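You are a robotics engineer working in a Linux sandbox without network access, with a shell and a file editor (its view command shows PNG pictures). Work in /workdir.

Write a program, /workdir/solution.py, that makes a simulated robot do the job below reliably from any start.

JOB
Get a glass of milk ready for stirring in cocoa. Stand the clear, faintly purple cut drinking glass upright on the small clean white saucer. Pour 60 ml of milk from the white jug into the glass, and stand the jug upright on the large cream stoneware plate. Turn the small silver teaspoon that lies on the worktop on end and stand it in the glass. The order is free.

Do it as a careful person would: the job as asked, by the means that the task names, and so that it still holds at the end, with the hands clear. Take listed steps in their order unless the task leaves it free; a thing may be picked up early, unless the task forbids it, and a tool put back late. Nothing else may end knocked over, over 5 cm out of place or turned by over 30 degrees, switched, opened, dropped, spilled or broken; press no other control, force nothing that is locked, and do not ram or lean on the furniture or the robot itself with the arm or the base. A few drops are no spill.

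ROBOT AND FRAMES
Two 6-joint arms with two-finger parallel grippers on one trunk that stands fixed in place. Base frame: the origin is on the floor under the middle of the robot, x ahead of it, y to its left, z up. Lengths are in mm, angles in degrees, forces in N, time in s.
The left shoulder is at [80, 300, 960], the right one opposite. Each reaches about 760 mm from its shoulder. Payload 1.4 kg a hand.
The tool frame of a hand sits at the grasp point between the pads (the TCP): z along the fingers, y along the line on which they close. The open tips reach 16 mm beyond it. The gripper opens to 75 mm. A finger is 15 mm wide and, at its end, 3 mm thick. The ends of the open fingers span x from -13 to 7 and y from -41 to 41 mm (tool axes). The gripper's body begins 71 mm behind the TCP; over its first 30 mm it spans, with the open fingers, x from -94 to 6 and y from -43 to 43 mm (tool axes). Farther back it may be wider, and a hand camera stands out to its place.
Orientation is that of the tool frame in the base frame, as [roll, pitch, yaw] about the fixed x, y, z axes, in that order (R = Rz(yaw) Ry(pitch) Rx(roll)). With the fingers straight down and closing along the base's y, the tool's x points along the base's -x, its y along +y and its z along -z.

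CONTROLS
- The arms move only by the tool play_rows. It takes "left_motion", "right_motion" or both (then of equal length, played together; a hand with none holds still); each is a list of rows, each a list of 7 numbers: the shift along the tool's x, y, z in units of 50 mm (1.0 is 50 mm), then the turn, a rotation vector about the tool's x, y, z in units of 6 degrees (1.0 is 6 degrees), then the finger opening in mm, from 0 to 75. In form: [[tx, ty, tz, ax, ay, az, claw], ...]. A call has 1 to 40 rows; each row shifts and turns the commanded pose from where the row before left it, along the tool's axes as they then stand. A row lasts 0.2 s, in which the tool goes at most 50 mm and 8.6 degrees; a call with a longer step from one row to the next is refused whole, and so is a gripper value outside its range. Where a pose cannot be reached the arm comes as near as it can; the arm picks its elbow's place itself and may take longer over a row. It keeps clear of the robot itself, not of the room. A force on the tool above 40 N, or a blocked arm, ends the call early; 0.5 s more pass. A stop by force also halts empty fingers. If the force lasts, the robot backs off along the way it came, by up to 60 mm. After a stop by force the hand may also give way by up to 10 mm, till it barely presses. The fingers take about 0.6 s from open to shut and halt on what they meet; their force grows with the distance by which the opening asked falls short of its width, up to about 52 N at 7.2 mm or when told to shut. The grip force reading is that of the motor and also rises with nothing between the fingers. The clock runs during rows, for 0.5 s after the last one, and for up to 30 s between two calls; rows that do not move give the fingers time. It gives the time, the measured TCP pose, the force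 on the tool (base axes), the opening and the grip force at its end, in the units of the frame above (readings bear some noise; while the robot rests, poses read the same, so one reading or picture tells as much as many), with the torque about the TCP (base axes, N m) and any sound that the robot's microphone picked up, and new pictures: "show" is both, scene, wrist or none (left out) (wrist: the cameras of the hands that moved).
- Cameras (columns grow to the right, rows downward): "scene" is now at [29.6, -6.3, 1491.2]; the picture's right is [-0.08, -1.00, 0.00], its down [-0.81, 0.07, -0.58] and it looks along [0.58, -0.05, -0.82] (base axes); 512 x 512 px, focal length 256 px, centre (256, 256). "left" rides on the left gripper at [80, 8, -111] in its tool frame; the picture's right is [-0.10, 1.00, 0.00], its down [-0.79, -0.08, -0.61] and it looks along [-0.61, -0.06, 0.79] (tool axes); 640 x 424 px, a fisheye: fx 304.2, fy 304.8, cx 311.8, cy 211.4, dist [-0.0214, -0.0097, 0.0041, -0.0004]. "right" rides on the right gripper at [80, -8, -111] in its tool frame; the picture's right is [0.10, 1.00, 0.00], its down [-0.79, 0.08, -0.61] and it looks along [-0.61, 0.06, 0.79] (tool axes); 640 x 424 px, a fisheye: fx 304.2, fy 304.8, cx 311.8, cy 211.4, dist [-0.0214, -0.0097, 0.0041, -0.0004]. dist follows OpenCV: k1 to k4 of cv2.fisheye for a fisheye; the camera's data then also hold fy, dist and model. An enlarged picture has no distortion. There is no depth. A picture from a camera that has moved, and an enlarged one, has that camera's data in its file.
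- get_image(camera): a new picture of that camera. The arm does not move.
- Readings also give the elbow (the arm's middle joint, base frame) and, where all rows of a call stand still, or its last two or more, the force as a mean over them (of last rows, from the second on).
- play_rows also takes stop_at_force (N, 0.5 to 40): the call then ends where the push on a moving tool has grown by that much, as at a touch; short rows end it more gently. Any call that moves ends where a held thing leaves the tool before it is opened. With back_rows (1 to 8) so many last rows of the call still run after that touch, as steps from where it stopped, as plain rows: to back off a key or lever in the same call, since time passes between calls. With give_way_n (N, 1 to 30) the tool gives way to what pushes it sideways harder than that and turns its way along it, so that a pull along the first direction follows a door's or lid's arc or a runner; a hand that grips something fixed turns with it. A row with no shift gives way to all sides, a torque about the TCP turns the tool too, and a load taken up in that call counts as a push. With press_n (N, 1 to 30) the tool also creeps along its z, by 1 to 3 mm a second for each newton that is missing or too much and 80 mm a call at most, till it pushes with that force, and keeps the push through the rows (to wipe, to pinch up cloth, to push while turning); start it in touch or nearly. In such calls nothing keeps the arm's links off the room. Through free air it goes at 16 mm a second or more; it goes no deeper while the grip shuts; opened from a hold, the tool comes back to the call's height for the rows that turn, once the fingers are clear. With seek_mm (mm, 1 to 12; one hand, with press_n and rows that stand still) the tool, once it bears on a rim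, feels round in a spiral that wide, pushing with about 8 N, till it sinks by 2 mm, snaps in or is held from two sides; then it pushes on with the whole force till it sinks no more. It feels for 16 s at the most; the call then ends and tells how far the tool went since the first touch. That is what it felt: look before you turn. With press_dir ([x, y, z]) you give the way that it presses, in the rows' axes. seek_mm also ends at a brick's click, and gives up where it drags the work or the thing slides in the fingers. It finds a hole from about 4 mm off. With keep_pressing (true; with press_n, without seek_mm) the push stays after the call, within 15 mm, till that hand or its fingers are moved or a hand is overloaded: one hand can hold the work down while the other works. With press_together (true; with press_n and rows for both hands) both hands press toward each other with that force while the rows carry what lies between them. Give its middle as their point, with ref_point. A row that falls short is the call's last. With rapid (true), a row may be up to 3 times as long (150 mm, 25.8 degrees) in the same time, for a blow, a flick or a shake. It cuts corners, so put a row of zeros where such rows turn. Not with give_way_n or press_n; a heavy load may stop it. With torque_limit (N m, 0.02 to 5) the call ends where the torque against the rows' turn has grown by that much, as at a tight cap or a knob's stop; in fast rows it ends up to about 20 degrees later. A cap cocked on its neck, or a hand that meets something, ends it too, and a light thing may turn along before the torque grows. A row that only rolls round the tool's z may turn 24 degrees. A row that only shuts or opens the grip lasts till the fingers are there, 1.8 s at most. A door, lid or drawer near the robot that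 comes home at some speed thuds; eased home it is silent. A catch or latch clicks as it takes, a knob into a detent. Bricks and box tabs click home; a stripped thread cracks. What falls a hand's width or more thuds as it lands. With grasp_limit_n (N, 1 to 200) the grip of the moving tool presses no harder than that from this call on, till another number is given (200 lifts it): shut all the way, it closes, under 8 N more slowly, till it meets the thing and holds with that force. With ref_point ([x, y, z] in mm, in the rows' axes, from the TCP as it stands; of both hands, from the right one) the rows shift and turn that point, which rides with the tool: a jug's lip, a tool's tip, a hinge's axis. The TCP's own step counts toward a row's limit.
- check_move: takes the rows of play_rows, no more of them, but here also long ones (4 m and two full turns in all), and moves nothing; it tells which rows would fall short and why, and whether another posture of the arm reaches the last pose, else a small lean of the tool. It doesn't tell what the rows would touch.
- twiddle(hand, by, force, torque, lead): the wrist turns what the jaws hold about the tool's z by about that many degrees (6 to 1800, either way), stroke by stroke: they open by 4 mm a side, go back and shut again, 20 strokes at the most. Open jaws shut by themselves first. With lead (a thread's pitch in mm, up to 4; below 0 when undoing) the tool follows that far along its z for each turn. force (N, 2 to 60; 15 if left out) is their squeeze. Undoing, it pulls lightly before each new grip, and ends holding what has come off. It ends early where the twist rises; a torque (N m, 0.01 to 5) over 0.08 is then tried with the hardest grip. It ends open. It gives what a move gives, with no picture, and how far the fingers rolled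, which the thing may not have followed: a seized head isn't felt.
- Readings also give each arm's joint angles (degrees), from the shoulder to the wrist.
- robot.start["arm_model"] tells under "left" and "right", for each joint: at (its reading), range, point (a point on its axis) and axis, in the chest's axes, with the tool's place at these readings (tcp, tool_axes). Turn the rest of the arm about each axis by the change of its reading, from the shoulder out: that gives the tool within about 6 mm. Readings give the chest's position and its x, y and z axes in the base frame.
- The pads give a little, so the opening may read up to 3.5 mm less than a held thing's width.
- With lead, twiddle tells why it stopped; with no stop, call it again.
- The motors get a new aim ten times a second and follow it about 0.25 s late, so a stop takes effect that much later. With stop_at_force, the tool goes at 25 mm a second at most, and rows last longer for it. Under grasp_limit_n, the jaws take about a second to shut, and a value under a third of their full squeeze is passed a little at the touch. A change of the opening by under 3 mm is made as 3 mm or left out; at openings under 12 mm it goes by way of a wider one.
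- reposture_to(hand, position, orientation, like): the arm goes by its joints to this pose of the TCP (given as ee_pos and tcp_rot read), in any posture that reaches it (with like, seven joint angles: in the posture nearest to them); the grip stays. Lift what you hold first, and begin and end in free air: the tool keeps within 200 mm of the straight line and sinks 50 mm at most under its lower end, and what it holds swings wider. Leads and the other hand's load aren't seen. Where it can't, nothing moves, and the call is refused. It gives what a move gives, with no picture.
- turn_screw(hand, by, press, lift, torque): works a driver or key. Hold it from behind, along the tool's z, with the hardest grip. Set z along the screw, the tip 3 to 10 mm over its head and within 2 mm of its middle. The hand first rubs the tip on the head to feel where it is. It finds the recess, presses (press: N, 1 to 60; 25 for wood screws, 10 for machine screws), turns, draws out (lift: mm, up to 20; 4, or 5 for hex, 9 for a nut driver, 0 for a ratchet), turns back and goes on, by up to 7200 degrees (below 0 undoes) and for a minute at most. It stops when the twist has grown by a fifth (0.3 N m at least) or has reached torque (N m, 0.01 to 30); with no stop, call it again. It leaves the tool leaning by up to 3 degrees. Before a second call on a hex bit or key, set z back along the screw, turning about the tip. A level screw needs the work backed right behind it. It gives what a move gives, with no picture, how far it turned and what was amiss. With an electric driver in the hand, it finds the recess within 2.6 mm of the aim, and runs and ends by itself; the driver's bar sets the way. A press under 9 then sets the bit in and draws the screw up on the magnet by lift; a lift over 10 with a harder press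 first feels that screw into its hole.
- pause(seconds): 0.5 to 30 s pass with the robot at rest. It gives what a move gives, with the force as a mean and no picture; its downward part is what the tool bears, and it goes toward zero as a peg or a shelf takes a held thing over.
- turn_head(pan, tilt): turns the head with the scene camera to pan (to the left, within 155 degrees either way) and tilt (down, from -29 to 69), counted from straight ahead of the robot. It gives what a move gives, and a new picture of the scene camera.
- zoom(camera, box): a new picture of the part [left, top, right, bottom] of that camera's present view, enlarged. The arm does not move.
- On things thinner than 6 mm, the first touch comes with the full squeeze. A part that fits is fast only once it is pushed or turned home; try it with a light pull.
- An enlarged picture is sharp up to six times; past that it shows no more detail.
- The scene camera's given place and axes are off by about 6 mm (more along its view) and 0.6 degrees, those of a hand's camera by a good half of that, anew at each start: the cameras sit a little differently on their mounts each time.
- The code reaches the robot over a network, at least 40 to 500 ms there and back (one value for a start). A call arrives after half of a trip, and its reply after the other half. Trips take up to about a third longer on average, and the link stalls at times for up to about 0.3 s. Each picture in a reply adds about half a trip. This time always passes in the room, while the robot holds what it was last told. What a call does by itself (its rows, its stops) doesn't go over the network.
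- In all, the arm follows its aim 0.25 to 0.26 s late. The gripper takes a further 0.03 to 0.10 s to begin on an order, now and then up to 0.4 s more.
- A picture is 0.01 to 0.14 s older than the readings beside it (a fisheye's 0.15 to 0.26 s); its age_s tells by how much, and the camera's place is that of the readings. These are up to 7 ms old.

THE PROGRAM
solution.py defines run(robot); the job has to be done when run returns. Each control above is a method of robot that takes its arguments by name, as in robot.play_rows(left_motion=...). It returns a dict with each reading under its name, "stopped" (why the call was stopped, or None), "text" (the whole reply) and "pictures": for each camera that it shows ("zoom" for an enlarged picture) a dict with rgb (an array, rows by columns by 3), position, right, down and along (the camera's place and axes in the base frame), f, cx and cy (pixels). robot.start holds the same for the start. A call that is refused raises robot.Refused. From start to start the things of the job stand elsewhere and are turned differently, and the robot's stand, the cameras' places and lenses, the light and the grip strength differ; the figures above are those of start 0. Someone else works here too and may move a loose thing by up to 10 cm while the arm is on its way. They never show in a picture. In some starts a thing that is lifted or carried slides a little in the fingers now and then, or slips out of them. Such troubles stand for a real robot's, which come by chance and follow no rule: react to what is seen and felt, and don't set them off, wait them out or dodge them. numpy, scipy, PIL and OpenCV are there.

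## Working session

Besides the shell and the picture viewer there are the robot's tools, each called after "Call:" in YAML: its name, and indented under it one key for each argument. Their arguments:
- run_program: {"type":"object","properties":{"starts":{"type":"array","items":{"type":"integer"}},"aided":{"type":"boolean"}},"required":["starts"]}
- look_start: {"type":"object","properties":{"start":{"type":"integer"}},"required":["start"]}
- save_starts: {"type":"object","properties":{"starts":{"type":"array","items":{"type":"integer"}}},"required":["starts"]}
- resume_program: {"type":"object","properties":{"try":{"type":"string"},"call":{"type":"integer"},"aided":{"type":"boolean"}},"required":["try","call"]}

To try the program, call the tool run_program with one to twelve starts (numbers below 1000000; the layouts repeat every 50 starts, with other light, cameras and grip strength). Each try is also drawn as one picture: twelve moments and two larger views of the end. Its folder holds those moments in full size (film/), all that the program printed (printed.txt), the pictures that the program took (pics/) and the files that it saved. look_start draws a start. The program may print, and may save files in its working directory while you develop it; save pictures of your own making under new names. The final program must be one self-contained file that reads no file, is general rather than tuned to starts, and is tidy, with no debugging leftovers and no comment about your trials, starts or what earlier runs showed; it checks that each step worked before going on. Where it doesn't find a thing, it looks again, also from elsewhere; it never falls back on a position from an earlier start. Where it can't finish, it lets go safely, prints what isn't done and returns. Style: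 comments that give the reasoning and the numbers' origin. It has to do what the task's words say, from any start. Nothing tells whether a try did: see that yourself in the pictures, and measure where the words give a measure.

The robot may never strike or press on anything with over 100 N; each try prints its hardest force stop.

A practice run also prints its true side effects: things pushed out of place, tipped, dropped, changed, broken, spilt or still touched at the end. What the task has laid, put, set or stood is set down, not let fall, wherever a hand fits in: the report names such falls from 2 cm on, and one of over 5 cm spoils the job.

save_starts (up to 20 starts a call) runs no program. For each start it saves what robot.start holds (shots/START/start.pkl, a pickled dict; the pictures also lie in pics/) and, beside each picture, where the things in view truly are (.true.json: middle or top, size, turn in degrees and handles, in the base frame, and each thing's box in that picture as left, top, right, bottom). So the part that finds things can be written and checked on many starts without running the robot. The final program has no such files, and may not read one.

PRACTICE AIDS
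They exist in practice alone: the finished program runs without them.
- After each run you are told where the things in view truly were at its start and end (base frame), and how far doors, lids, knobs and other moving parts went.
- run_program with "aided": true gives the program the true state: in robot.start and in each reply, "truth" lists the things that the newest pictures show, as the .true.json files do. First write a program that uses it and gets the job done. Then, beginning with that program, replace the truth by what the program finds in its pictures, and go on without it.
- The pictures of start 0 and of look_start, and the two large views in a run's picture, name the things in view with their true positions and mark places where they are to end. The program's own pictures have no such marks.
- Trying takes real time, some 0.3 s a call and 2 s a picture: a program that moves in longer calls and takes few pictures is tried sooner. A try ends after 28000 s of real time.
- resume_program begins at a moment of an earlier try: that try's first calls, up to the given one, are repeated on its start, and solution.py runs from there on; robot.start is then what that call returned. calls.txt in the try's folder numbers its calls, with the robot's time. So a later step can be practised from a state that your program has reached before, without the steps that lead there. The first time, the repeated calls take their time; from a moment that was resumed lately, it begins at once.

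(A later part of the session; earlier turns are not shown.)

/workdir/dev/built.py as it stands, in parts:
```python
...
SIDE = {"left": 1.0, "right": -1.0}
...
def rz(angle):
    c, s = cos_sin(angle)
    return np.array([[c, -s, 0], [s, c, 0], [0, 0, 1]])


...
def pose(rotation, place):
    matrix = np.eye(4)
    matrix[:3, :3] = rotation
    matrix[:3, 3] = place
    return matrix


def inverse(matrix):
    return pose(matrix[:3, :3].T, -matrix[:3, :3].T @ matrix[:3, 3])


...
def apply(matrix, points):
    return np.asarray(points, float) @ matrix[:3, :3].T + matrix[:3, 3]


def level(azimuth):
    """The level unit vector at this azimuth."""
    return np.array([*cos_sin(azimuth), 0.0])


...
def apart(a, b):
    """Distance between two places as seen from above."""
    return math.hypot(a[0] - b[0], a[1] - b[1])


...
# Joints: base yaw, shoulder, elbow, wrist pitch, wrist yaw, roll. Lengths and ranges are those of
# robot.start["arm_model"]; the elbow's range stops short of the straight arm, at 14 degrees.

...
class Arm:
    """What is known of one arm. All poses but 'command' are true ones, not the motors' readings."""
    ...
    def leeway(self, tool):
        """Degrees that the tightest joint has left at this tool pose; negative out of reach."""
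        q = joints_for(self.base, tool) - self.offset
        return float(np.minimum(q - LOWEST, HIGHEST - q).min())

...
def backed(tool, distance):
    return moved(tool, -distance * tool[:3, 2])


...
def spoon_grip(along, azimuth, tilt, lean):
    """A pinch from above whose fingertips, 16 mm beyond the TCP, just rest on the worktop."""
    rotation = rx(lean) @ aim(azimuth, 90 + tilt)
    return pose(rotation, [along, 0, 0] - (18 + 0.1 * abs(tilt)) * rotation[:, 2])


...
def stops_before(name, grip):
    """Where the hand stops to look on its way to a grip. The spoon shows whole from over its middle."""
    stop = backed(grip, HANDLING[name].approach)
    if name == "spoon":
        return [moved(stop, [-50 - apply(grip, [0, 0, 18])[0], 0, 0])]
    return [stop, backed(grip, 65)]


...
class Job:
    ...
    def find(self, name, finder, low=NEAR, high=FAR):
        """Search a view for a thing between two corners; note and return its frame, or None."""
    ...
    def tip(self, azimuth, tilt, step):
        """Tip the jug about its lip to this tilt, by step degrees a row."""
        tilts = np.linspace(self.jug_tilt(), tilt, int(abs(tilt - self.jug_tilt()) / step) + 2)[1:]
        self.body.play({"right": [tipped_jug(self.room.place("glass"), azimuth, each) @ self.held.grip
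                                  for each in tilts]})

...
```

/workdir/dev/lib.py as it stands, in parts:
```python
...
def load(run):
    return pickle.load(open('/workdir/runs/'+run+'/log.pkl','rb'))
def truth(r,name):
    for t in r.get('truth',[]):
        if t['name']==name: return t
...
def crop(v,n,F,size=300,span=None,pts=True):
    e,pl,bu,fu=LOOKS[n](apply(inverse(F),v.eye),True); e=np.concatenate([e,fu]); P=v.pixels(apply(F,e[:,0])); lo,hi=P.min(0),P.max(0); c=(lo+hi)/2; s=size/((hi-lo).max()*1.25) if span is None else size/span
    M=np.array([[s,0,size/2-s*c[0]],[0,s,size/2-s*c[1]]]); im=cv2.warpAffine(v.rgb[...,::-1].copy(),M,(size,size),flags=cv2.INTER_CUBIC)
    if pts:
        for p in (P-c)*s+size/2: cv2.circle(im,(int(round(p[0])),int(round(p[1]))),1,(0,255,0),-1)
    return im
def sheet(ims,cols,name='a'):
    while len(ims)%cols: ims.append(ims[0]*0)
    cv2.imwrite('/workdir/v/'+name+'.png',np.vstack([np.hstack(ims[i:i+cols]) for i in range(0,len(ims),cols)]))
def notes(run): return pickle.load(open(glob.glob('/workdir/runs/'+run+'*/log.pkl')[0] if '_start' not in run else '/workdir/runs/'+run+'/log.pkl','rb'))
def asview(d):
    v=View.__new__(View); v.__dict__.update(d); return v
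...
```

View /workdir/runs/024_start29/film.png

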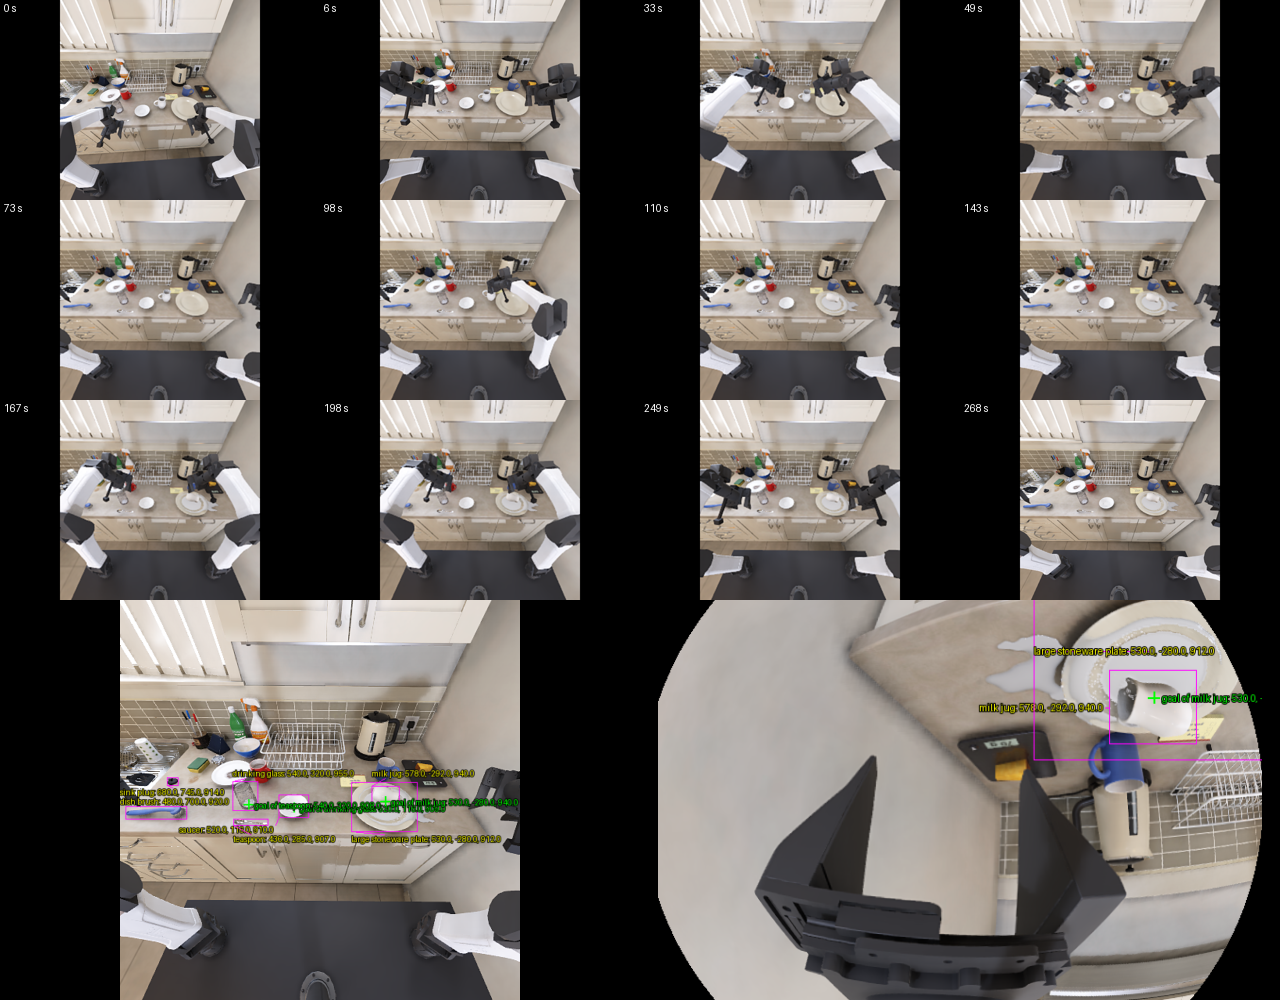

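```bash
cd /workdir/dev && cat > t43.py <<'EOF'
from lib import *
import re
for d in sorted(glob.glob('../runs/0[12][0-9]_start*')):
    run=d.split('/')[-1]
    if int(run[:3])<19 or not os.path.exists(d+'/log.pkl'): continue
    try: L,N=notes(run)
    except Exception as e: continue
    gi=None; ngr=0
    for i,(n,k,r) in enumerate(L):
        if 'grasp_limit_n' in k:
            gi=i; h='left' if 'left_motion' in k else 'right'; w0=r[h+'_grip_width']; ngr+=1; wl=w0; slid=False
            nm='spoon' if w0<20 else ('glass' if k['grasp_limit_n']<100 else 'jug'); continue
        if gi is None or h+'_grip_width' not in r: continue
        if n=='play_rows' and h+'_motion' in k and k[h+'_motion'][-1][6]>0: gi=None; continue
        p0=np.array(L[gi][2][h+'_ee_pos']); p=np.array(r[h+'_ee_pos'])
        st=r.get('stopped') and 'left the tool' in r['stopped']
        if st or (abs(r[h+'_grip_width']-wl)>0.6 and nm!='spoon' and not slid):
            nx=next((truth(rr,{'jug':'milk jug','glass':'drinking glass','spoon':'teaspoon'}[nm]) for nn,kk,rr in L[i:] if truth(rr,{'jug':'milk jug','glass':'drinking glass','spoon':'teaspoon'}[nm])),None)
            print(run,i,'grip#%d'%ngr,nm,h,'OUT' if st else 'slid','dt %.1f'%(r['t']-L[gi][2]['t']),'dxy %.0f dz %.0f'%(apart(p,p0),p[2]-p0[2]),'w %.1f>%.1f'%(w0,r[h+'_grip_width']),'F %.0f'%r[h+'_gripper_force'],'tilt',nx and nx['tilt'])
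            slid=True
            if st: gi=None
EOF
python t43.py
```

```text
019_start17 57 grip#2 glass left slid dt 7.4 dxy 414 dz 16 w 67.5>66.8 F 26 tilt 2
019_start17 80 grip#3 glass right slid dt 4.7 dxy 139 dz 31 w 61.8>62.8 F 51 tilt 0
019_start17 193 grip#6 spoon left OUT dt 3.7 dxy 9 dz 129 w 8.0>0.0 F 44 tilt 13
019_start24 141 grip#3 glass right slid dt 91.3 dxy 10 dz 26 w 61.6>61.0 F 46 tilt 0
019_start3 87 grip#3 glass left slid dt 6.9 dxy 339 dz 21 w 67.2>66.4 F 27 tilt 1
019_start5 59 grip#2 glass left slid dt 2.4 dxy 4 dz 26 w 65.8>64.0 F 32 tilt 0
020_start0 20 grip#1 spoon right OUT dt 2.8 dxy 9 dz 46 w 7.4>0.0 F 40 tilt 1
023_start17 66 grip#2 glass left OUT dt 3.4 dxy 84 dz 48 w 67.0>47.0 F 0 tilt 0
023_start17 81 grip#3 glass left OUT dt 2.2 dxy 4 dz 47 w 67.5>37.8 F 0 tilt 0
023_start17 133 grip#5 jug right OUT dt 5.0 dxy 47 dz 56 w 67.5>0.0 F 44 tilt 0
023_start17 284 grip#8 jug right slid dt 9.7 dxy 128 dz 66 w 67.5>66.0 F 48 tilt 18
023_start19 119 grip#4 jug right OUT dt 5.5 dxy 49 dz 56 w 68.2>0.0 F 43 tilt 0
023_start24 38 grip#1 jug right OUT dt 3.7 dxy 73 dz 38 w 61.8>0.0 F 40 tilt 0
023_start24 121 grip#4 jug right slid dt 14.5 dxy 200 dz 86 w 68.5>67.7 F 51 tilt 38
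023_start29 268 grip#5 jug right slid dt 92.0 dxy 120 dz 20 w 69.1>68.2 F 51 tilt 20
023_start29 356 grip#6 jug right slid dt 86.7 dxy 103 dz 5 w 70.2>68.2 F 57 tilt 16
023_start3 163 grip#3 jug right slid dt 116.7 dxy 250 dz 27 w 69.3>67.6 F 46 tilt 5
023_start5 147 grip#3 jug right slid dt 106.3 dxy 162 dz 1 w 69.5>68.8 F 48 tilt 13
023_start5 192 grip#4 jug right slid dt 12.0 dxy 162 dz 69 w 70.0>68.8 F 46 tilt 21
023_start5 380 grip#6 jug right slid dt 13.9 dxy 126 dz 69 w 69.4>67.0 F 51 tilt 21
024_start19 99 grip#3 jug right slid dt 10.7 dxy 114 dz 41 w 61.6>59.8 F 55 tilt 5
024_start19 140 grip#4 jug right slid dt 11.5 dxy 127 dz 37 w 61.6>60.5 F 58 tilt 2
024_start19 297 grip#10 glass left OUT dt 6.5 dxy 138 dz 74 w 66.1>47.6 F 0 tilt 0
024_start19 316 grip#11 glass left slid dt 3.7 dxy 80 dz 25 w 67.5>66.8 F 29 tilt 2
024_start19 345 grip#12 glass left OUT dt 4.9 dxy 77 dz 54 w 66.8>22.8 F 0 tilt 8
024_start24 69 grip#2 glass left slid dt 11.9 dxy 440 dz 31 w 67.0>65.7 F 27 tilt 2
024_start29 40 grip#1 jug right OUT dt 9.0 dxy 162 dz 57 w 61.0>0.0 F 40 tilt 95
024_start3 61 grip#2 glass left OUT dt 3.5 dxy 69 dz 33 w 67.2>62.4 F 0 tilt 0
024_start32 38 grip#1 jug right OUT dt 3.7 dxy 38 dz 65 w 60.5>0.0 F 45 tilt 0
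024_start32 184 grip#5 jug right slid dt 80.6 dxy 165 dz 35 w 61.3>60.3 F 52 tilt 3
024_start32 222 grip#6 jug right slid dt 14.2 dxy 197 dz 60 w 61.9>60.8 F 53 tilt 21
```

```bash
cd /workdir/runs && grep -v -E ' (wall|milk) ' 024_start19/notes.txt | awk '$1>215' | grep -v -E 'find (jug|plate)' | cut -c1-130 | tail -75 | head -62
```

```text
293 t546 leg 66.1 [-1.3  2.1 -1.2]
294 t547 leg 66.1 [ -1.    2.2 -11.4]
294 t547 bear 11.4 3.60
295 t548 bear 7.4 4.37
297 t551 STOP stopped in row 5 (left hand): the held thing left the tool; the commanded pose is now the measured one
297 t551 TROUBLE the move was stopped: stopped in row 5 (left hand): the held thing left the tool; the comm
297 t551 == recover
304 t560 find glass 0.41 [602.  -3. 900.] err [-4.4 -1.   0. ]  
304 t560 find saucer 1.06 [652. 117. 900.] err [-3.7 -0.7  0. ]  
304 t560 find spoon 0.15 [ 490. -401.  900.] err [ -77.3 -425.7   -4. ] -61 TILT 63 
304 t560 == put_on glass left 3.1 [652. 117. 906.]
306 t576 confirm glass 0.35 [599.   0. 898.] err [-7.5  2.3 -2.5]  moved [-3.1  3.3] rival 0.35
308 t578 confirm glass 0.35 [601.   2. 898.] err [-4.7  4.  -2.4]  moved [1.  1.8] rival 0.35
313 t583 at grip glass left [1.3 0.2 1.1] 0.4 w 74.5
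314 t584 gripped 67.5 91.0
315 t586 leg 67.5 [-1.3  2.3 -0.4]
316 t588 leg 66.8 [-0.6  0.8 -9.5]
316 t588 bear 9.5 3.60
317 t589 bear 7.2 4.36
318 t590 TROUBLE the glass has slid in the fingers
318 t590 == recover
319 t592 leg 66.8 [ 1.3  0.8 11.6]
320 t593 leg 66.8 [ 1.7 -0.3  5.5]
321 t595 off left 13 2.3
321 t595 leg 66.8 [ 1.4  0.1 13.2]
326 t600 at set glass left [ 3.  -1.3  2.6] 1.1 w 66.8
333 t612 find glass 0.50 [603.   3. 900.] err [-3.7  0.4  0. ]  
333 t612 find saucer 1.06 [652. 117. 900.] err [-3.7 -0.7  0. ]  
333 t612 find spoon 0.14 [ 490. -400.  900.] err [ -75.6 -426.3   -4. ] -66 TILT 63 
333 t612 == put_on glass left 3.2 [652. 117. 906.]
335 t627 confirm glass 0.33 [602.   4. 898.] err [-4.8  0.8 -2.5]  moved [-1.1  0.3] rival 0.33
337 t629 confirm glass 0.41 [607.   7. 897.] err [ 0.1  3.6 -3.1]  moved [4.8 2.8] rival 0.41
342 t635 at grip glass left [ 0.3 -0.2 -0. ] 0.4 w 74.9
343 t636 gripped 66.8 91.0
344 t638 leg 66.8 [-0.9  1.4 -1.5]
345 t641 STOP stopped in row 5 (left hand): the held thing left the tool; the commanded pose is now the measured one
345 t641 TROUBLE the move was stopped: stopped in row 5 (left hand): the held thing left the tool; the comm
345 t641 == recover
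352 t650 find glass 0.25 [376. 135. 900.] err [-253.6   82.4    2. ]  TILT 8 
352 t650 find saucer 0.28 [807. 131. 900.] err [153.7  19.9  29. ]  TILT 28 
352 t650 find spoon 0.14 [ 489. -400.  900.] err [ -99.3 -471.8   -6. ] -64 TILT 64 
352 t650 == look_around
353 t662 find glass 0.03 [301. 460. 900.] err [-328.6  406.7    2. ]  TILT 8 
353 t662 find glass 0.18 [342. -86. 900.] err [-288.3 -139.3    2. ]  TILT 8 
354 t665 find glass 0.17 [367. -82. 900.] err [-262.8 -135.5    2. ]  TILT 8 
354 t665 find glass 0.15 [613.  37. 900.] err [-16.6 -15.8   2. ]  TILT 8 
355 t668 find glass -0.05 [436.  33. 900.] err [-193.5  -20.     2. ]  TILT 8 
355 t668 find glass 0.12 [618.  32. 900.] err [-11.7 -20.6   2. ]  TILT 8 
356 t673 TROUBLE the glass is not to be seen
356 t673 == recover
359 t673 find glass 0.23 [376. 136. 900.] err [-253.7   82.6    2. ]  TILT 8 
359 t673 find saucer 0.34 [806. 124. 900.] err [152.7  13.4  29. ]  TILT 28 
359 t673 find spoon 0.15 [ 735. -209.  900.] err [ 146.3 -280.3   -6. ] 120 TILT 64 
359 t673 == look_around
360 t685 find glass 0.04 [308. 464. 900.] err [-321.9  410.6    2. ]  TILT 8 
360 t685 find glass 0.14 [ 321. -119.  900.] err [-309.4 -171.9    2. ]  TILT 8 
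361 t688 find glass 0.18 [371. -95. 900.] err [-258.9 -147.8    2. ]  TILT 8 
361 t688 find glass 0.07 [344. -52. 900.] err [-285.6 -105.1    2. ]  TILT 8 
362 t691 find glass -0.10 [631.  49. 900.] err [ 1.5 -3.6  2. ]  TILT 8 
362 t691 find glass 0.11 [619.  33. 900.] err [-11.2 -20.2   2. ]  TILT 8 
363 t696 TROUBLE the glass is not to be seen
363 t696 == recover
```

```bash
cd /workdir/dev && cat > t44.py <<'EOF'
from lib import *
for d in sorted(glob.glob('../runs/02[34]_start*')+glob.glob('../runs/019_start*')):
    run=d.split('/')[-1]
    try: L,N=notes(run)
    except Exception as e: continue
    o=[]
    for i,kind,a,k in N:
        if kind=='at grip' and a[0]=='spoon':
            h=a[1]; r0=L[i][2]; r=L[i+1][2]; T=a[3]; e=a[2][:3,3]-T[:3,3]
            t=[truth(rr,'teaspoon') for n,kk,rr in L[:i+1] if truth(rr,'teaspoon')]
            if not t: continue
            t=t[-1]; F=pose(rz(t['yaw']),np.r_[np.array(t['centre'][:2])+49*level(t['yaw'])[:2],900]); tip=apply(inverse(F),apply(a[2],[0,0,16]))
            print(run,i,h[0],'tip',tip.round(1),'lean %.0f'%np.degrees(np.arcsin(T[2,1])),'/%.1f'%np.degrees(np.arcsin(a[2][2,1])),'tilt0',t['tilt'],'Fz %.0f>%.0f'%(r0[h+'_contact_force'][2],r[h+'_contact_force'][2]),'dz %.1f'%(r[h+'_ee_pos'][2]-r0[h+'_ee_pos'][2]),'w',r[h+'_grip_width'],'F',r[h+'_gripper_force'],'r %.0f'%apart(T[:3,3],[60,300*SIDE[h]]))
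EOF
python t44.py
```

```text
019_start13 170 l tip [-98.5   4.4   1.2] lean 10 /10.1 tilt0 0 Fz 4>2 dz -0.4 w 0.0 F 39.0 r 441
019_start13 184 l tip [-98.4   2.5   1.1] lean 10 /9.9 tilt0 0 Fz 3>1 dz 0.6 w 0.0 F 40.4 r 441
019_start13 198 l tip [-98.3   3.6   1.3] lean 10 /10.1 tilt0 18 Fz 4>2 dz -0.9 w 1.8 F 52.8 r 442
019_start13 212 l tip [-96.5   1.5   1. ] lean 10 /9.7 tilt0 13 Fz 5>2 dz 1.0 w 0.0 F 40.6 r 435
019_start13 225 l tip [-99.1  -1.1   1.5] lean 10 /10.2 tilt0 13 Fz 5>3 dz -0.2 w 0.0 F 40.5 r 440
019_start13 239 l tip [-97.2   2.1   1.1] lean 10 /10.0 tilt0 18 Fz 7>4 dz 0.1 w 0.0 F 40.9 r 441
019_start13 251 l tip [-49.6  -0.9   2.3] lean 12 /12.3 tilt0 0 Fz 4>2 dz -1.5 w 5.0 F 52.9 r 401
019_start13 271 l tip [-102.1   -2.     0.4] lean 0 /0.1 tilt0 5 Fz 2>3 dz -0.3 w 7.9 F 52.2 r 360
019_start17 156 l tip [-51.7  -1.6   0.6] lean 0 /0.1 tilt0 0 Fz 2>-0 dz -2.3 w 5.0 F 57.1 r 478
019_start17 176 l tip [-97.1  -1.1   0.8] lean 0 /-0.2 tilt0 0 Fz 1>2 dz 0.3 w 0.0 F 41.9 r 403
019_start17 190 l tip [-98.1  -0.   -0.9] lean 0 /0.1 tilt0 5 Fz 1>-0 dz -0.2 w 8.0 F 56.9 r 403
019_start17 204 l tip [-97.   -8.8  -1. ] lean 0 /-0.1 tilt0 13 Fz 1>1 dz -2.0 w 0.0 F 43.6 r 414
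019_start17 217 l tip [-95.3   2.4   0.1] lean -10 /-10.1 tilt0 176 Fz 4>0 dz -1.9 w 8.0 F 56.8 r 445
019_start24 157 l tip [-53.6  -0.2   1.4] lean 0 /-0.3 tilt0 0 Fz 2>2 dz 0.0 w 5.4 F 56.4 r 538
019_start24 176 l tip [-49.    2.2   2. ] lean 12 /12.3 tilt0 0 Fz 3>2 dz -1.3 w 5.0 F 56.1 r 445
019_start24 195 l tip [-99.7  -1.3   0.4] lean 0 /-0.5 tilt0 18 Fz 1>1 dz -1.9 w 7.9 F 55.7 r 406
019_start3 186 l tip [-53.4  -1.3   2.4] lean 12 /12.1 tilt0 0 Fz 3>1 dz 0.1 w 5.2 F 56.0 r 384
019_start3 203 l tip [-100.5   -1.9   -0.7] lean 0 /0.2 tilt0 0 Fz 2>3 dz -0.1 w 7.8 F 56.0 r 361
019_start5 155 l tip [-98.7   2.1  -1.1] lean 0 /-0.1 tilt0 0 Fz 3>3 dz -0.1 w 7.8 F 50.8 r 361
023_start3 185 l tip [-51.3   1.8   2. ] lean 12 /12.0 tilt0 0 Fz 11>7 dz -2.4 w 5.5 F 56.1 r 382
023_start3 208 l tip [-100.2   -5.5   -0.6] lean 0 /0.6 tilt0 13 Fz 4>3 dz -0.4 w 7.8 F 56.1 r 357
024_start0 157 l tip [-53.6   1.5  -1.4] lean 0 /0.0 tilt0 1 Fz 5>6 dz 0.2 w 5.3 F 52.2 r 415
024_start0 181 l tip [-99.2  -4.   -1.6] lean 0 /0.1 tilt0 13 Fz 6>6 dz -0.4 w 8.1 F 51.9 r 357
024_start10 163 l tip [-50.5  -2.4   3.4] lean 12 /12.2 tilt0 0 Fz 9>5 dz -1.9 w 5.1 F 56.6 r 489
024_start10 181 l tip [-99.4  -4.1   1.2] lean -10 /-10.4 tilt0 0 Fz 8>4 dz -0.9 w 0.0 F 43.0 r 464
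024_start10 193 l tip [-96.7  -1.7   1.3] lean -10 /-10.1 tilt0 18 Fz 7>5 dz -2.5 w 7.8 F 56.6 r 469
024_start19 203 l tip [-49.7  -1.1   1.2] lean 12 /12.7 tilt0 0 Fz 2>2 dz -2.1 w 5.2 F 58.0 r 494
024_start19 225 l tip [-100.3   -0.3    0.5] lean 10 /10.3 tilt0 0 Fz 7>4 dz -0.6 w 1.8 F 58.0 r 464
024_start19 240 l tip [-96.9   3.1   0.3] lean 10 /9.7 tilt0 18 Fz 9>5 dz 0.1 w 0.0 F 44.8 r 468
024_start19 252 l tip [-99.3   7.9   0.4] lean 10 /10.3 tilt0 18 Fz 9>5 dz -0.3 w 0.0 F 44.3 r 464
024_start19 266 l tip [-98.3   1.1   0.5] lean 10 /10.0 tilt0 13 Fz 6>5 dz -2.2 w 8.0 F 57.7 r 469
024_start24 210 l tip [-59.1  -3.7   4.7] lean 12 /11.2 tilt0 0 Fz 7>3 dz -2.7 w 5.6 F 55.9 r 535
024_start24 228 l tip [-97.5  -1.4   0.6] lean -10 /-10.3 tilt0 18 Fz 6>1 dz 8.0 w 1.6 F 55.9 r 460
024_start24 243 l tip [-95.6  -3.4   0.9] lean -10 /-10.4 tilt0 13 Fz 6>3 dz 0.5 w 0.0 F 42.8 r 445
024_start3 236 l tip [-102.7   -0.4    1.3] lean 10 /10.4 tilt0 0 Fz 8>6 dz -1.1 w 0.0 F 42.9 r 427
024_start3 248 l tip [-99.6   3.    1.4] lean 10 /10.3 tilt0 18 Fz 5>4 dz -0.4 w 0.0 F 43.5 r 427
024_start3 261 l tip [-50.1  -1.9   0.9] lean 0 /0.3 tilt0 18 Fz 6>5 dz -0.4 w 4.8 F 56.4 r 382
024_start3 278 l tip [-97.6   1.3   1.6] lean 10 /10.3 tilt0 18 Fz 9>7 dz 2.5 w 1.7 F 56.1 r 415
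024_start3 290 l tip [-100.2    1.     1.6] lean 10 /10.4 tilt0 18 Fz 8>7 dz -0.6 w 0.0 F 42.9 r 419
024_start3 302 l tip [-97.7   1.5   1.6] lean 10 /10.3 tilt0 18 Fz 8>6 dz 2.6 w 1.7 F 55.5 r 417
024_start3 314 l tip [-102.    -0.9    1.3] lean 10 /10.2 tilt0 13 Fz 9>4 dz 0.4 w 1.7 F 55.8 r 419
024_start3 327 l tip [-101.8    0.2    1.4] lean 10 /10.3 tilt0 18 Fz 8>6 dz 4.3 w 1.1 F 55.7 r 419
024_start3 340 l tip [-101.1   -0.     1.7] lean 10 /10.3 tilt0 13 Fz 9>8 dz 0.4 w 1.7 F 56.1 r 418
024_start32 372 l tip [-47.8  -3.    3.5] lean -12 /-12.1 tilt0 0 Fz 7>3 dz -1.9 w 4.8 F 60.2 r 485
024_start32 391 l tip [-97.5  -5.2   2. ] lean -10 /-10.2 tilt0 13 Fz 8>4 dz -3.3 w 0.0 F 45.6 r 454
024_start32 403 l tip [-97.3  -1.9   1.7] lean -10 /-10.2 tilt0 18 Fz 8>5 dz 0.7 w 1.6 F 59.6 r 471
024_start32 417 l tip [-168.3  -56.1    1.5] lean -10 /-10.2 tilt0 13 Fz 6>6 dz -2.6 w 0.0 F 46.3 r 469
024_start32 429 l tip [-51.8  -1.8   5.2] lean 24 /24.4 tilt0 13 Fz 8>3 dz -3.0 w 4.7 F 60.0 r 504
024_start32 447 l tip [-97.9  -4.7   2.1] lean -10 /-10.4 tilt0 13 Fz 8>5 dz -1.4 w 0.0 F 46.3 r 457
024_start32 459 l tip [-97.3 -11.3   1.8] lean -10 /-10.0 tilt0 13 Fz 7>4 dz -0.9 w 0.0 F 45.9 r 462
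024_start32 474 l tip [-96.3  -2.5   2. ] lean -10 /-10.7 tilt0 0 Fz 6>3 dz 3.6 w 1.4 F 59.6 r 468
024_start32 489 l tip [-94.2  -5.3   1.6] lean -10 /-9.6 tilt0 18 Fz 8>5 dz -0.9 w 1.8 F 59.4 r 466
024_start8 183 l tip [-49.   -0.3   3.4] lean 12 /12.2 tilt0 0 Fz 7>3 dz -2.3 w 5.2 F 60.0 r 507
024_start8 204 l tip [-97.2  -0.7   1.6] lean -10 /-10.8 tilt0 13 Fz 4>2 dz 1.8 w 1.5 F 60.1 r 487
024_start8 216 l tip [-97.    0.    0.9] lean -10 /-10.2 tilt0 18 Fz 6>6 dz -0.6 w 7.0 F 60.0 r 486
```

```bash
cd /workdir/dev && cat > t45.py <<'EOF'
from lib import *
arm=Arm('left',pickle.load(open('../shots/0/start.pkl','rb')))
for tilt,lean in ((0,0),(0,10),(12,0),(24,0),(32,0),(-10,0),(-20,0),(24,5)):
    o=[]
    for r in (380,420,460,500,540,580,620):
        b=[]
        for yaw in range(0,360,5):
          for sg in (1,-1):
            g=spoon_grip(-98,180,tilt,lean*sg); F=pose(rz(yaw),np.array([60+r,300,900])+98*level(yaw))
            b.append((min(arm.leeway(F@p) for p in (g,backed(g,50),stops_before('spoon',g)[0])),min(arm.leeway(F@p) for p in (g,backed(g,25))),yaw))
        m=max(b); m2=max(b,key=lambda x:x[1]); o.append('%d:%.0f@%d(%.0f)'%(r,m[0],m[2],m2[1]))
    print(tilt,lean,*o)
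EOF
python t45.py; grep -h ' cal ' ../runs/02[34]*/notes.txt | sed -E 's/array//g; s/ +/ /g' | cut -c1-170
```

```text
0 0 380:10@85(17) 420:5@275(13) 460:-6@85(7) 500:-15@270(-4) 540:-14@270(-10) 580:-12@270(-8) 620:-11@270(-7)
0 10 380:25@270(30) 420:22@270(28) 460:18@85(23) 500:10@85(17) 540:-6@270(6) 580:-4@275(-4) 620:-4@300(-4)
12 0 380:15@75(20) 420:13@290(18) 460:8@295(13) 500:-1@300(7) 540:-9@310(-1) 580:-8@305(-5) 620:-6@305(-4)
24 0 380:20@290(25) 420:17@290(23) 460:13@290(18) 500:11@295(15) 540:-0@300(8) 580:-4@305(-4) 620:-4@305(-4)
32 0 380:21@290(27) 420:19@290(25) 460:15@290(21) 500:14@295(17) 540:6@300(13) 580:-4@305(2) 620:-4@305(-4)
-10 0 380:20@180(25) 420:15@180(21) 460:7@180(13) 500:-6@180(-4) 540:-7@180(-4) 580:-5@180(-4) 620:-4@205(-4)
-20 0 380:35@180(40) 420:33@180(37) 460:29@180(33) 500:22@180(26) 540:-4@180(5) 580:-4@230(-4) 620:-4@235(-4)
24 5 380:23@75(29) 420:21@75(26) 460:18@290(22) 500:16@290(21) 540:10@295(14) 580:-4@300(7) 620:-4@305(-4)
23 t65 cal (([-0.3, -0. , -0.1, 0.5, 2.2, 1.3]), ([ 63.4, 294.7, 961.4])) (([ 0.5, 0.2, 0. , 4.3, -2.5, -0.4]), ([ 79.7, -295.4, 962.5]))
23 t59 cal (([ 0.3, -0.1, -0.1, 4.5, -1.5, -1.7]), ([ 80. , 303.4, 958.5])) (([-0.4, 0.2, 0. , 3.8, 1.5, -1.1]), ([ 78. , -300.6, 961.5]))
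23 t60 cal (([-0.3, -0.2, -0.1, 1.3, 0.5, -1.2]), ([ 66.4, 301.1, 961.1])) (([ 0. , -0.2, -0.1, -1.5, -1.3, -2. ]), ([ 55. , -294.8, 963.7]))
23 t62 cal (([ 0.6, 0.1, -0. , 0.1, -2.2, -0.8]), ([ 62.2, 302.8, 963.3])) (([-0.4, -0.1, -0. , 2.2, 1. , -0.5]), ([ 70.6, -300. , 962.2]))
23 t63 cal (([ 0.2, -0.1, 0. , 1.2, -0.6, -1.3]), ([ 66.9, 301.2, 962.6])) (([-0.2, -0.1, -0.1, -4.6, -0.8, -2.6]), ([ 42.1, -294.6, 966.2]))
23 t64 cal (([-0. , -0.2, 0. , -0.9, -0.9, -3.5]), ([ 57.8, 304.8, 962.9])) (([-0. , -0.1, 0. , 2.7, -1.1, -0.4]), ([ 73.2, -295.8, 961.5]))
23 t73 cal (([-0.4, -0.1, -0.2, -0.2, 2.3, 0.2]), ([ 59.7, 295.5, 962.2])) (([ 0.2, -0.1, 0. , -0.2, -0.4, 0.4]), ([ 60.8, -299.6, 963.7]))
23 t68 cal (([ 0.3, -0.2, -0.1, 4. , -0.5, -2. ]), ([ 76.9, 301.1, 958.8])) (([-0.7, -0.2, 0. , -3. , 2.9, 4.4]), ([ 49.6, -307.2, 964.3]))
23 t65 cal (([-0.5, 0.1, -0.1, 0.4, 2.3, 1.4]), ([ 62.9, 295.4, 962.8])) (([ 0.4, 0.1, 0.1, 4.4, -2.4, -0.4]), ([ 80.3, -295. , 961.2]))
23 t59 cal (([ 0.3, -0.3, -0.1, 1.5, -1.4, 0.9]), ([ 67.2, 301.1, 960.9])) (([-0.6, -0. , 0.1, -0.5, 2. , 2.6]), ([ 59.7, -303.3, 963.6]))
23 t59 cal (([-0.2, -0.3, -0.1, 1.3, 0.6, -1.2]), ([ 66.6, 300.5, 961. ])) (([-0.1, -0.2, -0.1, -1.5, -1.3, -2. ]), ([ 54.9, -293.9, 963.9]))
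23 t62 cal (([ 0.7, 0. , -0. , 0.1, -2.2, -0.8]), ([ 62.3, 302.7, 963.1])) (([-0.5, -0.1, -0.1, 2.3, 1. , -0.5]), ([ 70.8, -299.6, 962. ]))
23 t63 cal (([ 0.2, 0. , 0. , 1.1, -0.6, -1.3]), ([ 66.7, 301.3, 963.8])) (([-0.2, -0.2, -0.1, -4.5, -0.9, -2.7]), ([ 42.2, -293.9, 964.5]))
23 t65 cal (([-0. , -0.1, -0. , -0.9, -0.8, -3.6]), ([ 57.9, 304.7, 963.7])) (([ 0.1, -0.2, 0. , 2.7, -1.1, -0.3]), ([ 73. , -296.4, 960.9]))
23 t71 cal (([ 0.1, -0.3, -0.1, -3.6, -0.2, -1.7]), ([ 45.5, 300.5, 964.6])) (([-0.7, 0.1, 0.1, 1.1, 2.8, 2. ]), ([ 67.2, -305.1, 963.4]))
23 t67 cal (([ 0.3, -0.3, -0.2, 4.1, -0.5, -2. ]), ([ 77.3, 301.6, 958.4])) (([-0.6, -0.1, 0. , -3.1, 2.9, 4.4]), ([ 48.9, -308.3, 964.2]))
```

```bash
cd /workdir/runs && f(){ grep -B$3 -A$4 -m1 "$2" 024_start$1/notes.txt | grep -v -E 'find (plate|saucer|spoon)' | cut -c1-125; echo; }; f 8 'has not followed' 12 2; f 32 'not where the milk' 22 1; f 3 'has been moved' 9 3; f 24 'has been moved' 9 3;  f 19 'jug has slid' 16 2
```

```text
246 t527 off left 18 2.4
246 t527 leg 67.0 [ 1.4 -1.3 18.3]
247 t528 off left 15 1.8
250 t530 confirm saucer 0.58 [724.   4. 900.] err [-0.5  0.4  0.2]  moved [ 0.2 -0.3] rival 0.58
252 t534 at set glass left [ 4.1 -0.1 -2.1] 1.6 w 67.0
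253 t536 TEXT t: 536.1
left_ee_pos: [715.2, -1.4, 1022.9]
left_tcp_rot: [176.2, 84.6, 164.1]
left_contact_force: [0.2, -0.9, -0.6]
left_mean force: [1.37, -0.97, -0
254 t539 off left 17 3.4
255 t545 off left 43 4.4
255 t545 TROUBLE the left arm has not followed
255 t545 == recover
260 t548 find glass 0.54 [730.   1. 906.] err [1.8 0.1 0. ]  

149 t334 confirm glass 0.72 [542. -68. 909.] err [-8.4 -0.9  8.8]  moved [-8.7  0.7] rival 0.72
151 t334 wall 1.4787793334710982e-06 60.8
151 t334 milk 0.0
153 t341 off right 13 2.0
159 t350 wall 48.0 60.8
159 t350 milk 0.0
162 t356 wall 52.0 60.8
162 t356 milk 0.0
165 t361 wall 56.0 60.8
165 t361 milk 0.0
168 t367 wall 59.99999999999999 60.8
168 t367 milk 0.0
171 t372 wall 64.0 60.8
171 t372 milk 0.0
174 t378 wall 68.0 60.8
174 t378 milk 26.3
177 t384 wall 72.0 60.7
177 t384 milk 41.8
180 t389 wall 75.365 60.7
180 t389 milk 52.5
183 t395 wall 76.94166666666665 60.7
184 t401 off right 17 2.8
184 t401 TROUBLE the glass is not where the milk goes
184 t401 == recover

96 t203 == pour jug right 0.0 [503.  17. 925.]
102 t224 confirm jug 0.58 [ 521. -321.  909.] err [-1.7 -1.6  0.6] -2 moved [ 4.4 -5.1] rival 0.58
104 t226 confirm jug 0.52 [ 522. -322.  908.] err [-1.3 -2.2 -0.3] -2 moved [ 0.4 -0.6] rival 0.52
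110 t233 at grip jug right [ 0.   0.8 -0.6] 0.3 w 75.0
111 t235 gripped 63.4 73.0
112 t235 confirm glass 0.02 [445. 113. 904.] err [ -9.9 -58.8   4.3]  moved [ 6.  -0.8] rival 0.72
115 t235 find glass 0.71 [455. 174. 900.] err [-0.3  2.   0. ]  
115 t235 TROUBLE the glass has been moved
115 t235 == recover
117 t240 at set jug right [ 1.2  1.1 -0.1] 0.3 w 63.4
126 t253 find glass 0.78 [454. 173. 900.] err [-1.5  1.4  0. ]  

78 t166 == pour jug right 0.0 [ 488. -335.  925.]
83 t188 confirm jug 0.78 [ 583. -474.  908.] err [-1.4  2.4 -0.3] -0 moved [2.1 3.3] rival 0.78
85 t190 confirm jug 0.67 [ 583. -475.  907.] err [-0.8  1.7 -0.6] -0 moved [ 1.9 -1. ] rival 0.67
87 t193 at grip jug right [-0.1  0.2  1.2] 0.2 w 74.6
88 t195 gripped 62.9 75.0
89 t195 confirm glass -0.01 [ 517. -230.  902.] err [13.7 67.3  2.1]  moved [-0.9 -7. ] rival 0.64
92 t195 find glass 0.40 [ 502. -296.  900.] err [-1.4  1.   0. ]  
92 t195 TROUBLE the glass has been moved
92 t195 == recover
94 t200 at set jug right [ 1.1 -0.4 -0. ] 0.5 w 62.9
103 t214 find glass 0.79 [ 501. -295.  900.] err [-1.7  1.9  0. ]  

76 t152 == pour jug right 0.0 [ 563. -204.  925.]
82 t173 confirm jug 0.70 [ 603. -324.  907.] err [-3.9  0.8 -0.6] -0 moved [0.4 1. ] rival 0.70
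84 t175 confirm jug 0.68 [ 602. -325.  908.] err [-4.8 -0.2 -0.4] -1 moved [-0.9 -1. ] rival 0.68
90 t182 at grip jug right [2.5 0.6 3.7] 0.5 w 74.5
91 t183 gripped 61.6 78.0
92 t183 confirm glass 0.68 [541. -88. 907.] err [-9.2  1.7  7.3]  moved [-6.4  0.7] rival 0.68
93 t186 leg 61.6 [ 1.4  0.6 -0. ]
94 t188 leg 61.6 [ 1.3 -0.4 -5.2]
94 t188 bear 5.2 4.05
95 t188 bear 4.5 4.62
97 t191 leg 61.6 [4.  1.4 3.2]
98 t192 leg 61.6 [2.  0.7 2.5]
99 t194 leg 59.8 [2.5 1.2 8.4]
99 t194 TROUBLE the jug has slid in the fingers
99 t194 == recover
100 t196 leg 59.8 [1.6 0.8 7.8]
```

```bash
cd /workdir/runs && grep -v -E 'find (plate|saucer|spoon)' 024_start8/notes.txt | awk '$1>=232 && $1<=256' | cut -c1-125; echo; grep -v -E 'find (plate|saucer|spoon)| milk ' 024_start32/notes.txt | awk '($1>=112 && $1<=150) || ($1>=184 && $1<=330)' | cut -c1-125; cd ../dev; cat > t46.py <<'EOF'
from lib import *
L,N=notes('024_start8')
for i in range(250,257):
    n,k,r=L[i]; print(i,n,len(k.get('left_motion',[])),r['left_ee_pos'],r['left_joint angles'],r['left_contact_force'],r['text'][r['text'].find('reach')-150:][:330] if 'reach' in r['text'] else '')
L,N=notes('024_start32')
W=[a[1] for i,kind,a,k in N if kind=='wall']
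sheet([cv2.resize(w[::-1,:,::-1],(200,300)) for w in W[7:13]],6)
EOF
python t46.py
```

```text
232 t492 find glass 0.68 [545. -45. 900.] err [-1.9  1.1  0. ]  
232 t492 find jug 0.82 [ 602. -327.  908.] err [-0.3  0.   0. ] -1 
232 t492 == put_on glass left 5.0 [724.   5. 906.]
234 t509 confirm glass 0.42 [551. -43. 900.] err [ 4.1  3.1 -0.3]  moved [6. 2.] rival 0.42
236 t512 confirm glass 0.36 [551. -42. 903.] err [4.  4.1 3. ]  moved [5.8 0.7] rival 0.38
239 t516 at grip glass left [ 0.4 -1.2  1.6] 0.3 w 75.1
240 t518 gripped 67.0 92.0
241 t520 leg 67.0 [  1.3   0.  -11.3]
241 t520 bear 11.3 3.60
242 t521 bear 5.7 4.19
244 t524 off left 14 2.3
244 t524 leg 67.0 [ 2.6 -0.2 14.1]
245 t526 off left 18 2.3
245 t526 leg 67.0 [ 1.9  0.3 17.9]
246 t527 off left 18 2.4
246 t527 leg 67.0 [ 1.4 -1.3 18.3]
247 t528 off left 15 1.8
250 t530 confirm saucer 0.58 [724.   4. 900.] err [-0.5  0.4  0.2]  moved [ 0.2 -0.3] rival 0.58
252 t534 at set glass left [ 4.1 -0.1 -2.1] 1.6 w 67.0
253 t536 TEXT t: 536.1
254 t539 off left 17 3.4
255 t545 off left 43 4.4
255 t545 TROUBLE the left arm has not followed
255 t545 == recover

112 t264 leg 66.0 [ 1.4  0.7 -3.5]
113 t266 leg 65.7 [2.6 0.9 5.5]
114 t268 leg 65.7 [4.3 1.2 1.1]
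115 t270 leg 65.7 [ 3.1  2.  -1.9]
116 t271 leg 65.7 [3.6 2.1 0.9]
120 t277 at set glass left [ 3.3 -1.   4.4] 1.1 w 65.7
127 t288 find glass 0.77 [550. -69. 900.] err [ 0.5 -2.   0. ]  
127 t288 find jug 0.93 [ 626. -335.  908.] err [-2.5 -2.7  0. ] -2 
127 t288 == pour jug right 0.0 [ 573. -183.  925.]
133 t311 confirm jug 0.63 [ 626. -336.  906.] err [-3.  -3.9 -2.5] -2 moved [-0.5 -1.2] rival 0.63
135 t314 confirm jug 0.52 [ 625. -336.  905.] err [-3.9 -4.5 -2.8] -2 moved [-0.9 -0.6] rival 0.52
137 t318 at grip jug right [0.4 1.2 1.9] 0.2 w 74.8
138 t320 gripped 61.3 78.0
139 t320 confirm glass 0.68 [542. -67. 909.] err [-8.1 -0.4  8.8]  moved [-8.5  1.6] rival 0.68
140 t323 leg 61.2 [-0.4  1.6  4.2]
141 t325 leg 61.2 [-0.2  1.  -6.7]
141 t325 bear 6.7 4.20
142 t326 bear 6.0 5.00
144 t330 leg 61.2 [3.  1.5 5.8]
145 t331 leg 61.2 [4.3 2.6 6.9]
149 t334 confirm glass 0.72 [542. -68. 909.] err [-8.4 -0.9  8.8]  moved [-8.7  0.7] rival 0.72
184 t401 off right 17 2.8
184 t401 == recover
185 t402 off right 16 2.7
185 t402 leg 60.3 [ 4.9  2.6 15.4]
186 t404 off right 17 3.0
186 t404 leg 60.3 [ 3.5  2.5 16.8]
187 t406 off right 16 3.0
187 t406 leg 60.3 [ 2.4  1.9 16.1]
188 t408 off right 19 3.5
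188 t408 leg 60.3 [ 4.3  1.6 18.4]
192 t413 at set jug right [3.7 0.3 1.7] 1.0 w 60.3
201 t428 find glass 0.59 [543. -68. 900.] err [-6.7 -0.8  0. ]  
201 t428 find jug 0.91 [ 624. -337.  908.] err [-2.1 -2.   0. ] -3 
201 t428 == pour jug right 0.0 [ 567. -181.  925.]
207 t452 confirm jug 0.67 [ 624. -338.  906.] err [-2.6 -3.  -1.8] -3 moved [-0.5 -1. ] rival 0.67
209 t455 confirm jug 0.61 [ 623. -338.  905.] err [-3.6 -3.1 -2.5] -3 moved [-1.  -0.1] rival 0.61
211 t459 at grip jug right [-1.4 -0.6  1.7] 0.2 w 75.0
212 t461 gripped 61.9 77.0
213 t461 confirm glass 0.55 [547. -68. 904.] err [-2.9 -1.3  3.6]  moved [ 3.9 -0.5] rival 0.55
214 t464 leg 61.9 [1.  0.6 3.4]
215 t466 leg 61.9 [ 0.4  1.2 -2.2]
216 t468 leg 61.9 [-1.6  0.2 -2.2]
217 t470 leg 61.9 [1.6 1.  5.5]
219 t471 confirm glass 0.57 [540. -68. 900.] err [-9.6 -0.5 -0.5]  moved [-6.7  0.8] rival 0.57
221 t471 wall 8.537736462515939e-07 61.9
228 t485 wall 45.02166666666667 60.8
231 t490 wall 46.04333333333333 60.8
234 t496 wall 47.003333333333316 60.8
237 t501 wall 48.02499999999999 60.8
240 t506 wall 48.98499999999998 60.8
243 t511 wall 49.944999999999965 60.8
246 t517 wall 50.966666666666626 60.8
249 t522 wall 51.92666666666662 60.8
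252 t527 wall 52.88666666666662 60.8
255 t532 wall 53.908333333333275 60.8
258 t538 wall 54.929999999999936 60.8
261 t543 wall 55.9516666666666 60.8
264 t548 wall 56.973333333333265 60.8
267 t554 wall 57.99499999999992 60.8
270 t559 wall 58.954999999999906 60.8
273 t564 wall 59.97666666666657 60.8
276 t569 wall 60.998333333333235 60.8
279 t575 wall 61.95833333333322 60.7
282 t580 wall 62.91833333333323 60.7
285 t585 wall 63.87833333333322 60.7
288 t590 wall 64.83833333333321 60.7
291 t596 wall 65.7983333333332 60.7
294 t601 wall 66.75833333333321 60.7
297 t606 wall 67.77999999999986 60.7
300 t612 wall 68.73999999999985 60.7
303 t617 wall 69.76166666666653 60.7
306 t622 wall 70.72166666666651 60.7
309 t627 wall 71.6816666666665 60.7
312 t633 wall 72.6416666666665 60.7
315 t638 wall 73.60166666666649 60.7
318 t643 wall 74.5616666666665 60.7
321 t648 wall 75.52166666666648 60.7
324 t654 wall 76.48166666666647 60.7
327 t659 wall 77.44166666666646 60.7
330 t664 wall 78.46333333333313 60.7Traceback (most recent call last):
  File "/workdir/dev/t46.py", line 4, in <module>
    n,k,r=L[i]; print(i,n,len(k.get('left_motion',[])),r['left_ee_pos'],r['left_joint angles'],r['left_contact_force'],r['text'][r['text'].find('reach')-150:][:330] if 'reach' in r['text'] else '')
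                                                       ~^^^^^^^^^^^^^^^
KeyError: 'left_ee_pos'
```

View /workdir/v/a.png

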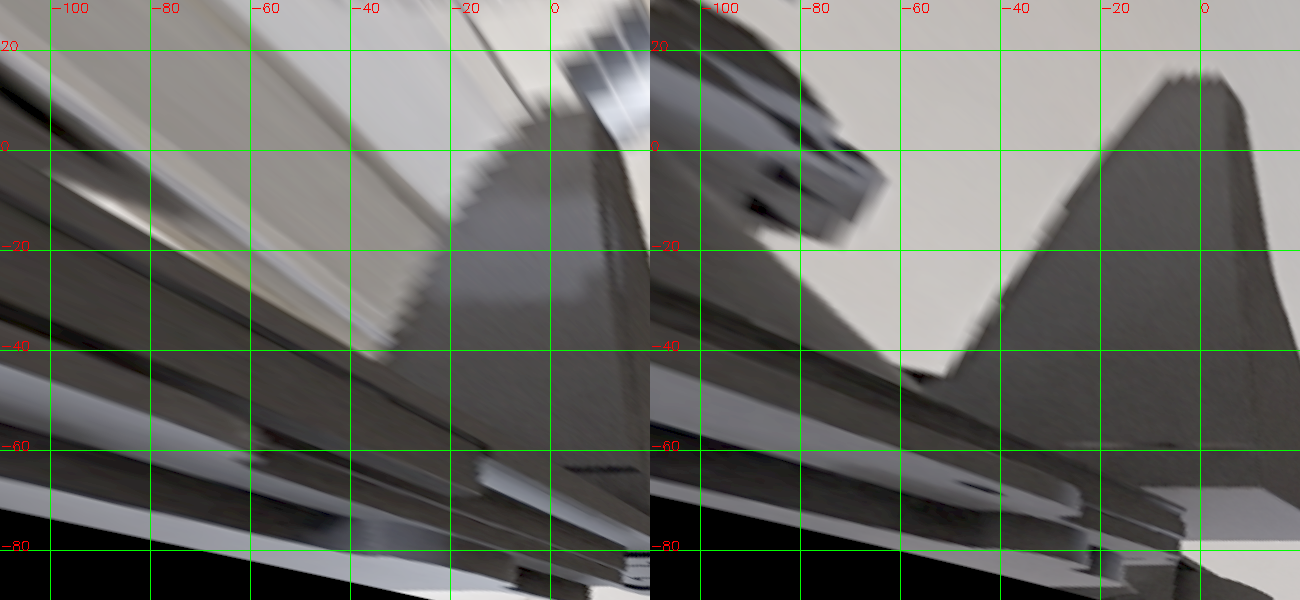

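```bash
cd /workdir/dev; cat > t46.py <<'EOF'
from lib import *
L,N=notes('024_start8')
for i in range(251,256):
    n,k,r=L[i]; print(i,n,len(k.get('left_motion',[])),r['left_ee_pos'],r['left_joint angles'],r['text'][r['text'].find('reach')-150:][:330] if 'reach' in r['text'] else '')
print([ (j['range']) for j in L[0][2]['arm_model']['left']['joints']] if 'joints' in L[0][2]['arm_model']['left'] else L[0][2]['arm_model']['left'].keys())
L,N=notes('024_start32')
W=[a[1] for i,kind,a,k in N if kind=='wall']
ims=[cv2.resize(w[::-1,:,::-1],(200,300)) for w in W[7:13]]
for run,ii in (('024_start32',(139,149)),('024_start19',(92,))):
  L,N=notes(run)
  for i,kind,a,k in N:
    if kind=='confirm' and i in ii:
        v=asview(k['view']); v.rgb=(v.rgb*(0.6+0.4*v.clear[...,None])).astype(np.uint8)
        for F in (a[2],k['was']): ims.append(cv2.resize(crop(v,'glass',F,300)[:,50:250],(200,300)))
sheet(ims,6)
EOF
python t46.py
```

```text
251 play_rows 6 [714.5, -0.7, 1025.8] [28.3, 56.1, 0.0, 50.0, -9.6, 106.0, 1.2] 
252 play_rows 3 [715.7, -0.3, 1022.0] [28.2, 56.3, 0.0, 51.3, -11.8, 106.0, 1.3] 
253 play_rows 2 [715.2, -1.4, 1022.9] [28.3, 56.3, 0.0, 51.4, -12.0, 106.1, 1.2] width: 75.1
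left_gripper_force: 0.1
left_joint angles: [28.3, 56.3, 0.0, 51.4, -12.0, 106.1, 1.2]
left_elbow: [271.1, 186.1, 1106.7]
left hand out of reach, approached as far as the arm can: row 1 (row 1: the arm can't take that pose from this posture; short by 0.0 mm and 4.0 degrees)
right_ee_pos: [323.1, -463.5, 1113.2]
right_
254 play_rows 10 [604.8, 24.3, 1025.0] [32.0, 29.7, 0.0, 98.1, -33.4, 109.8, 1.9] 
255 play_rows 24 [316.3, 575.3, 1088.8] [-49.1, -1.6, 0.0, 87.9, 53.2, 84.6, -2.9] 
dict_keys(['at', 'range', 'point', 'axis', 'slides', 'tcp', 'tool_axes'])
```

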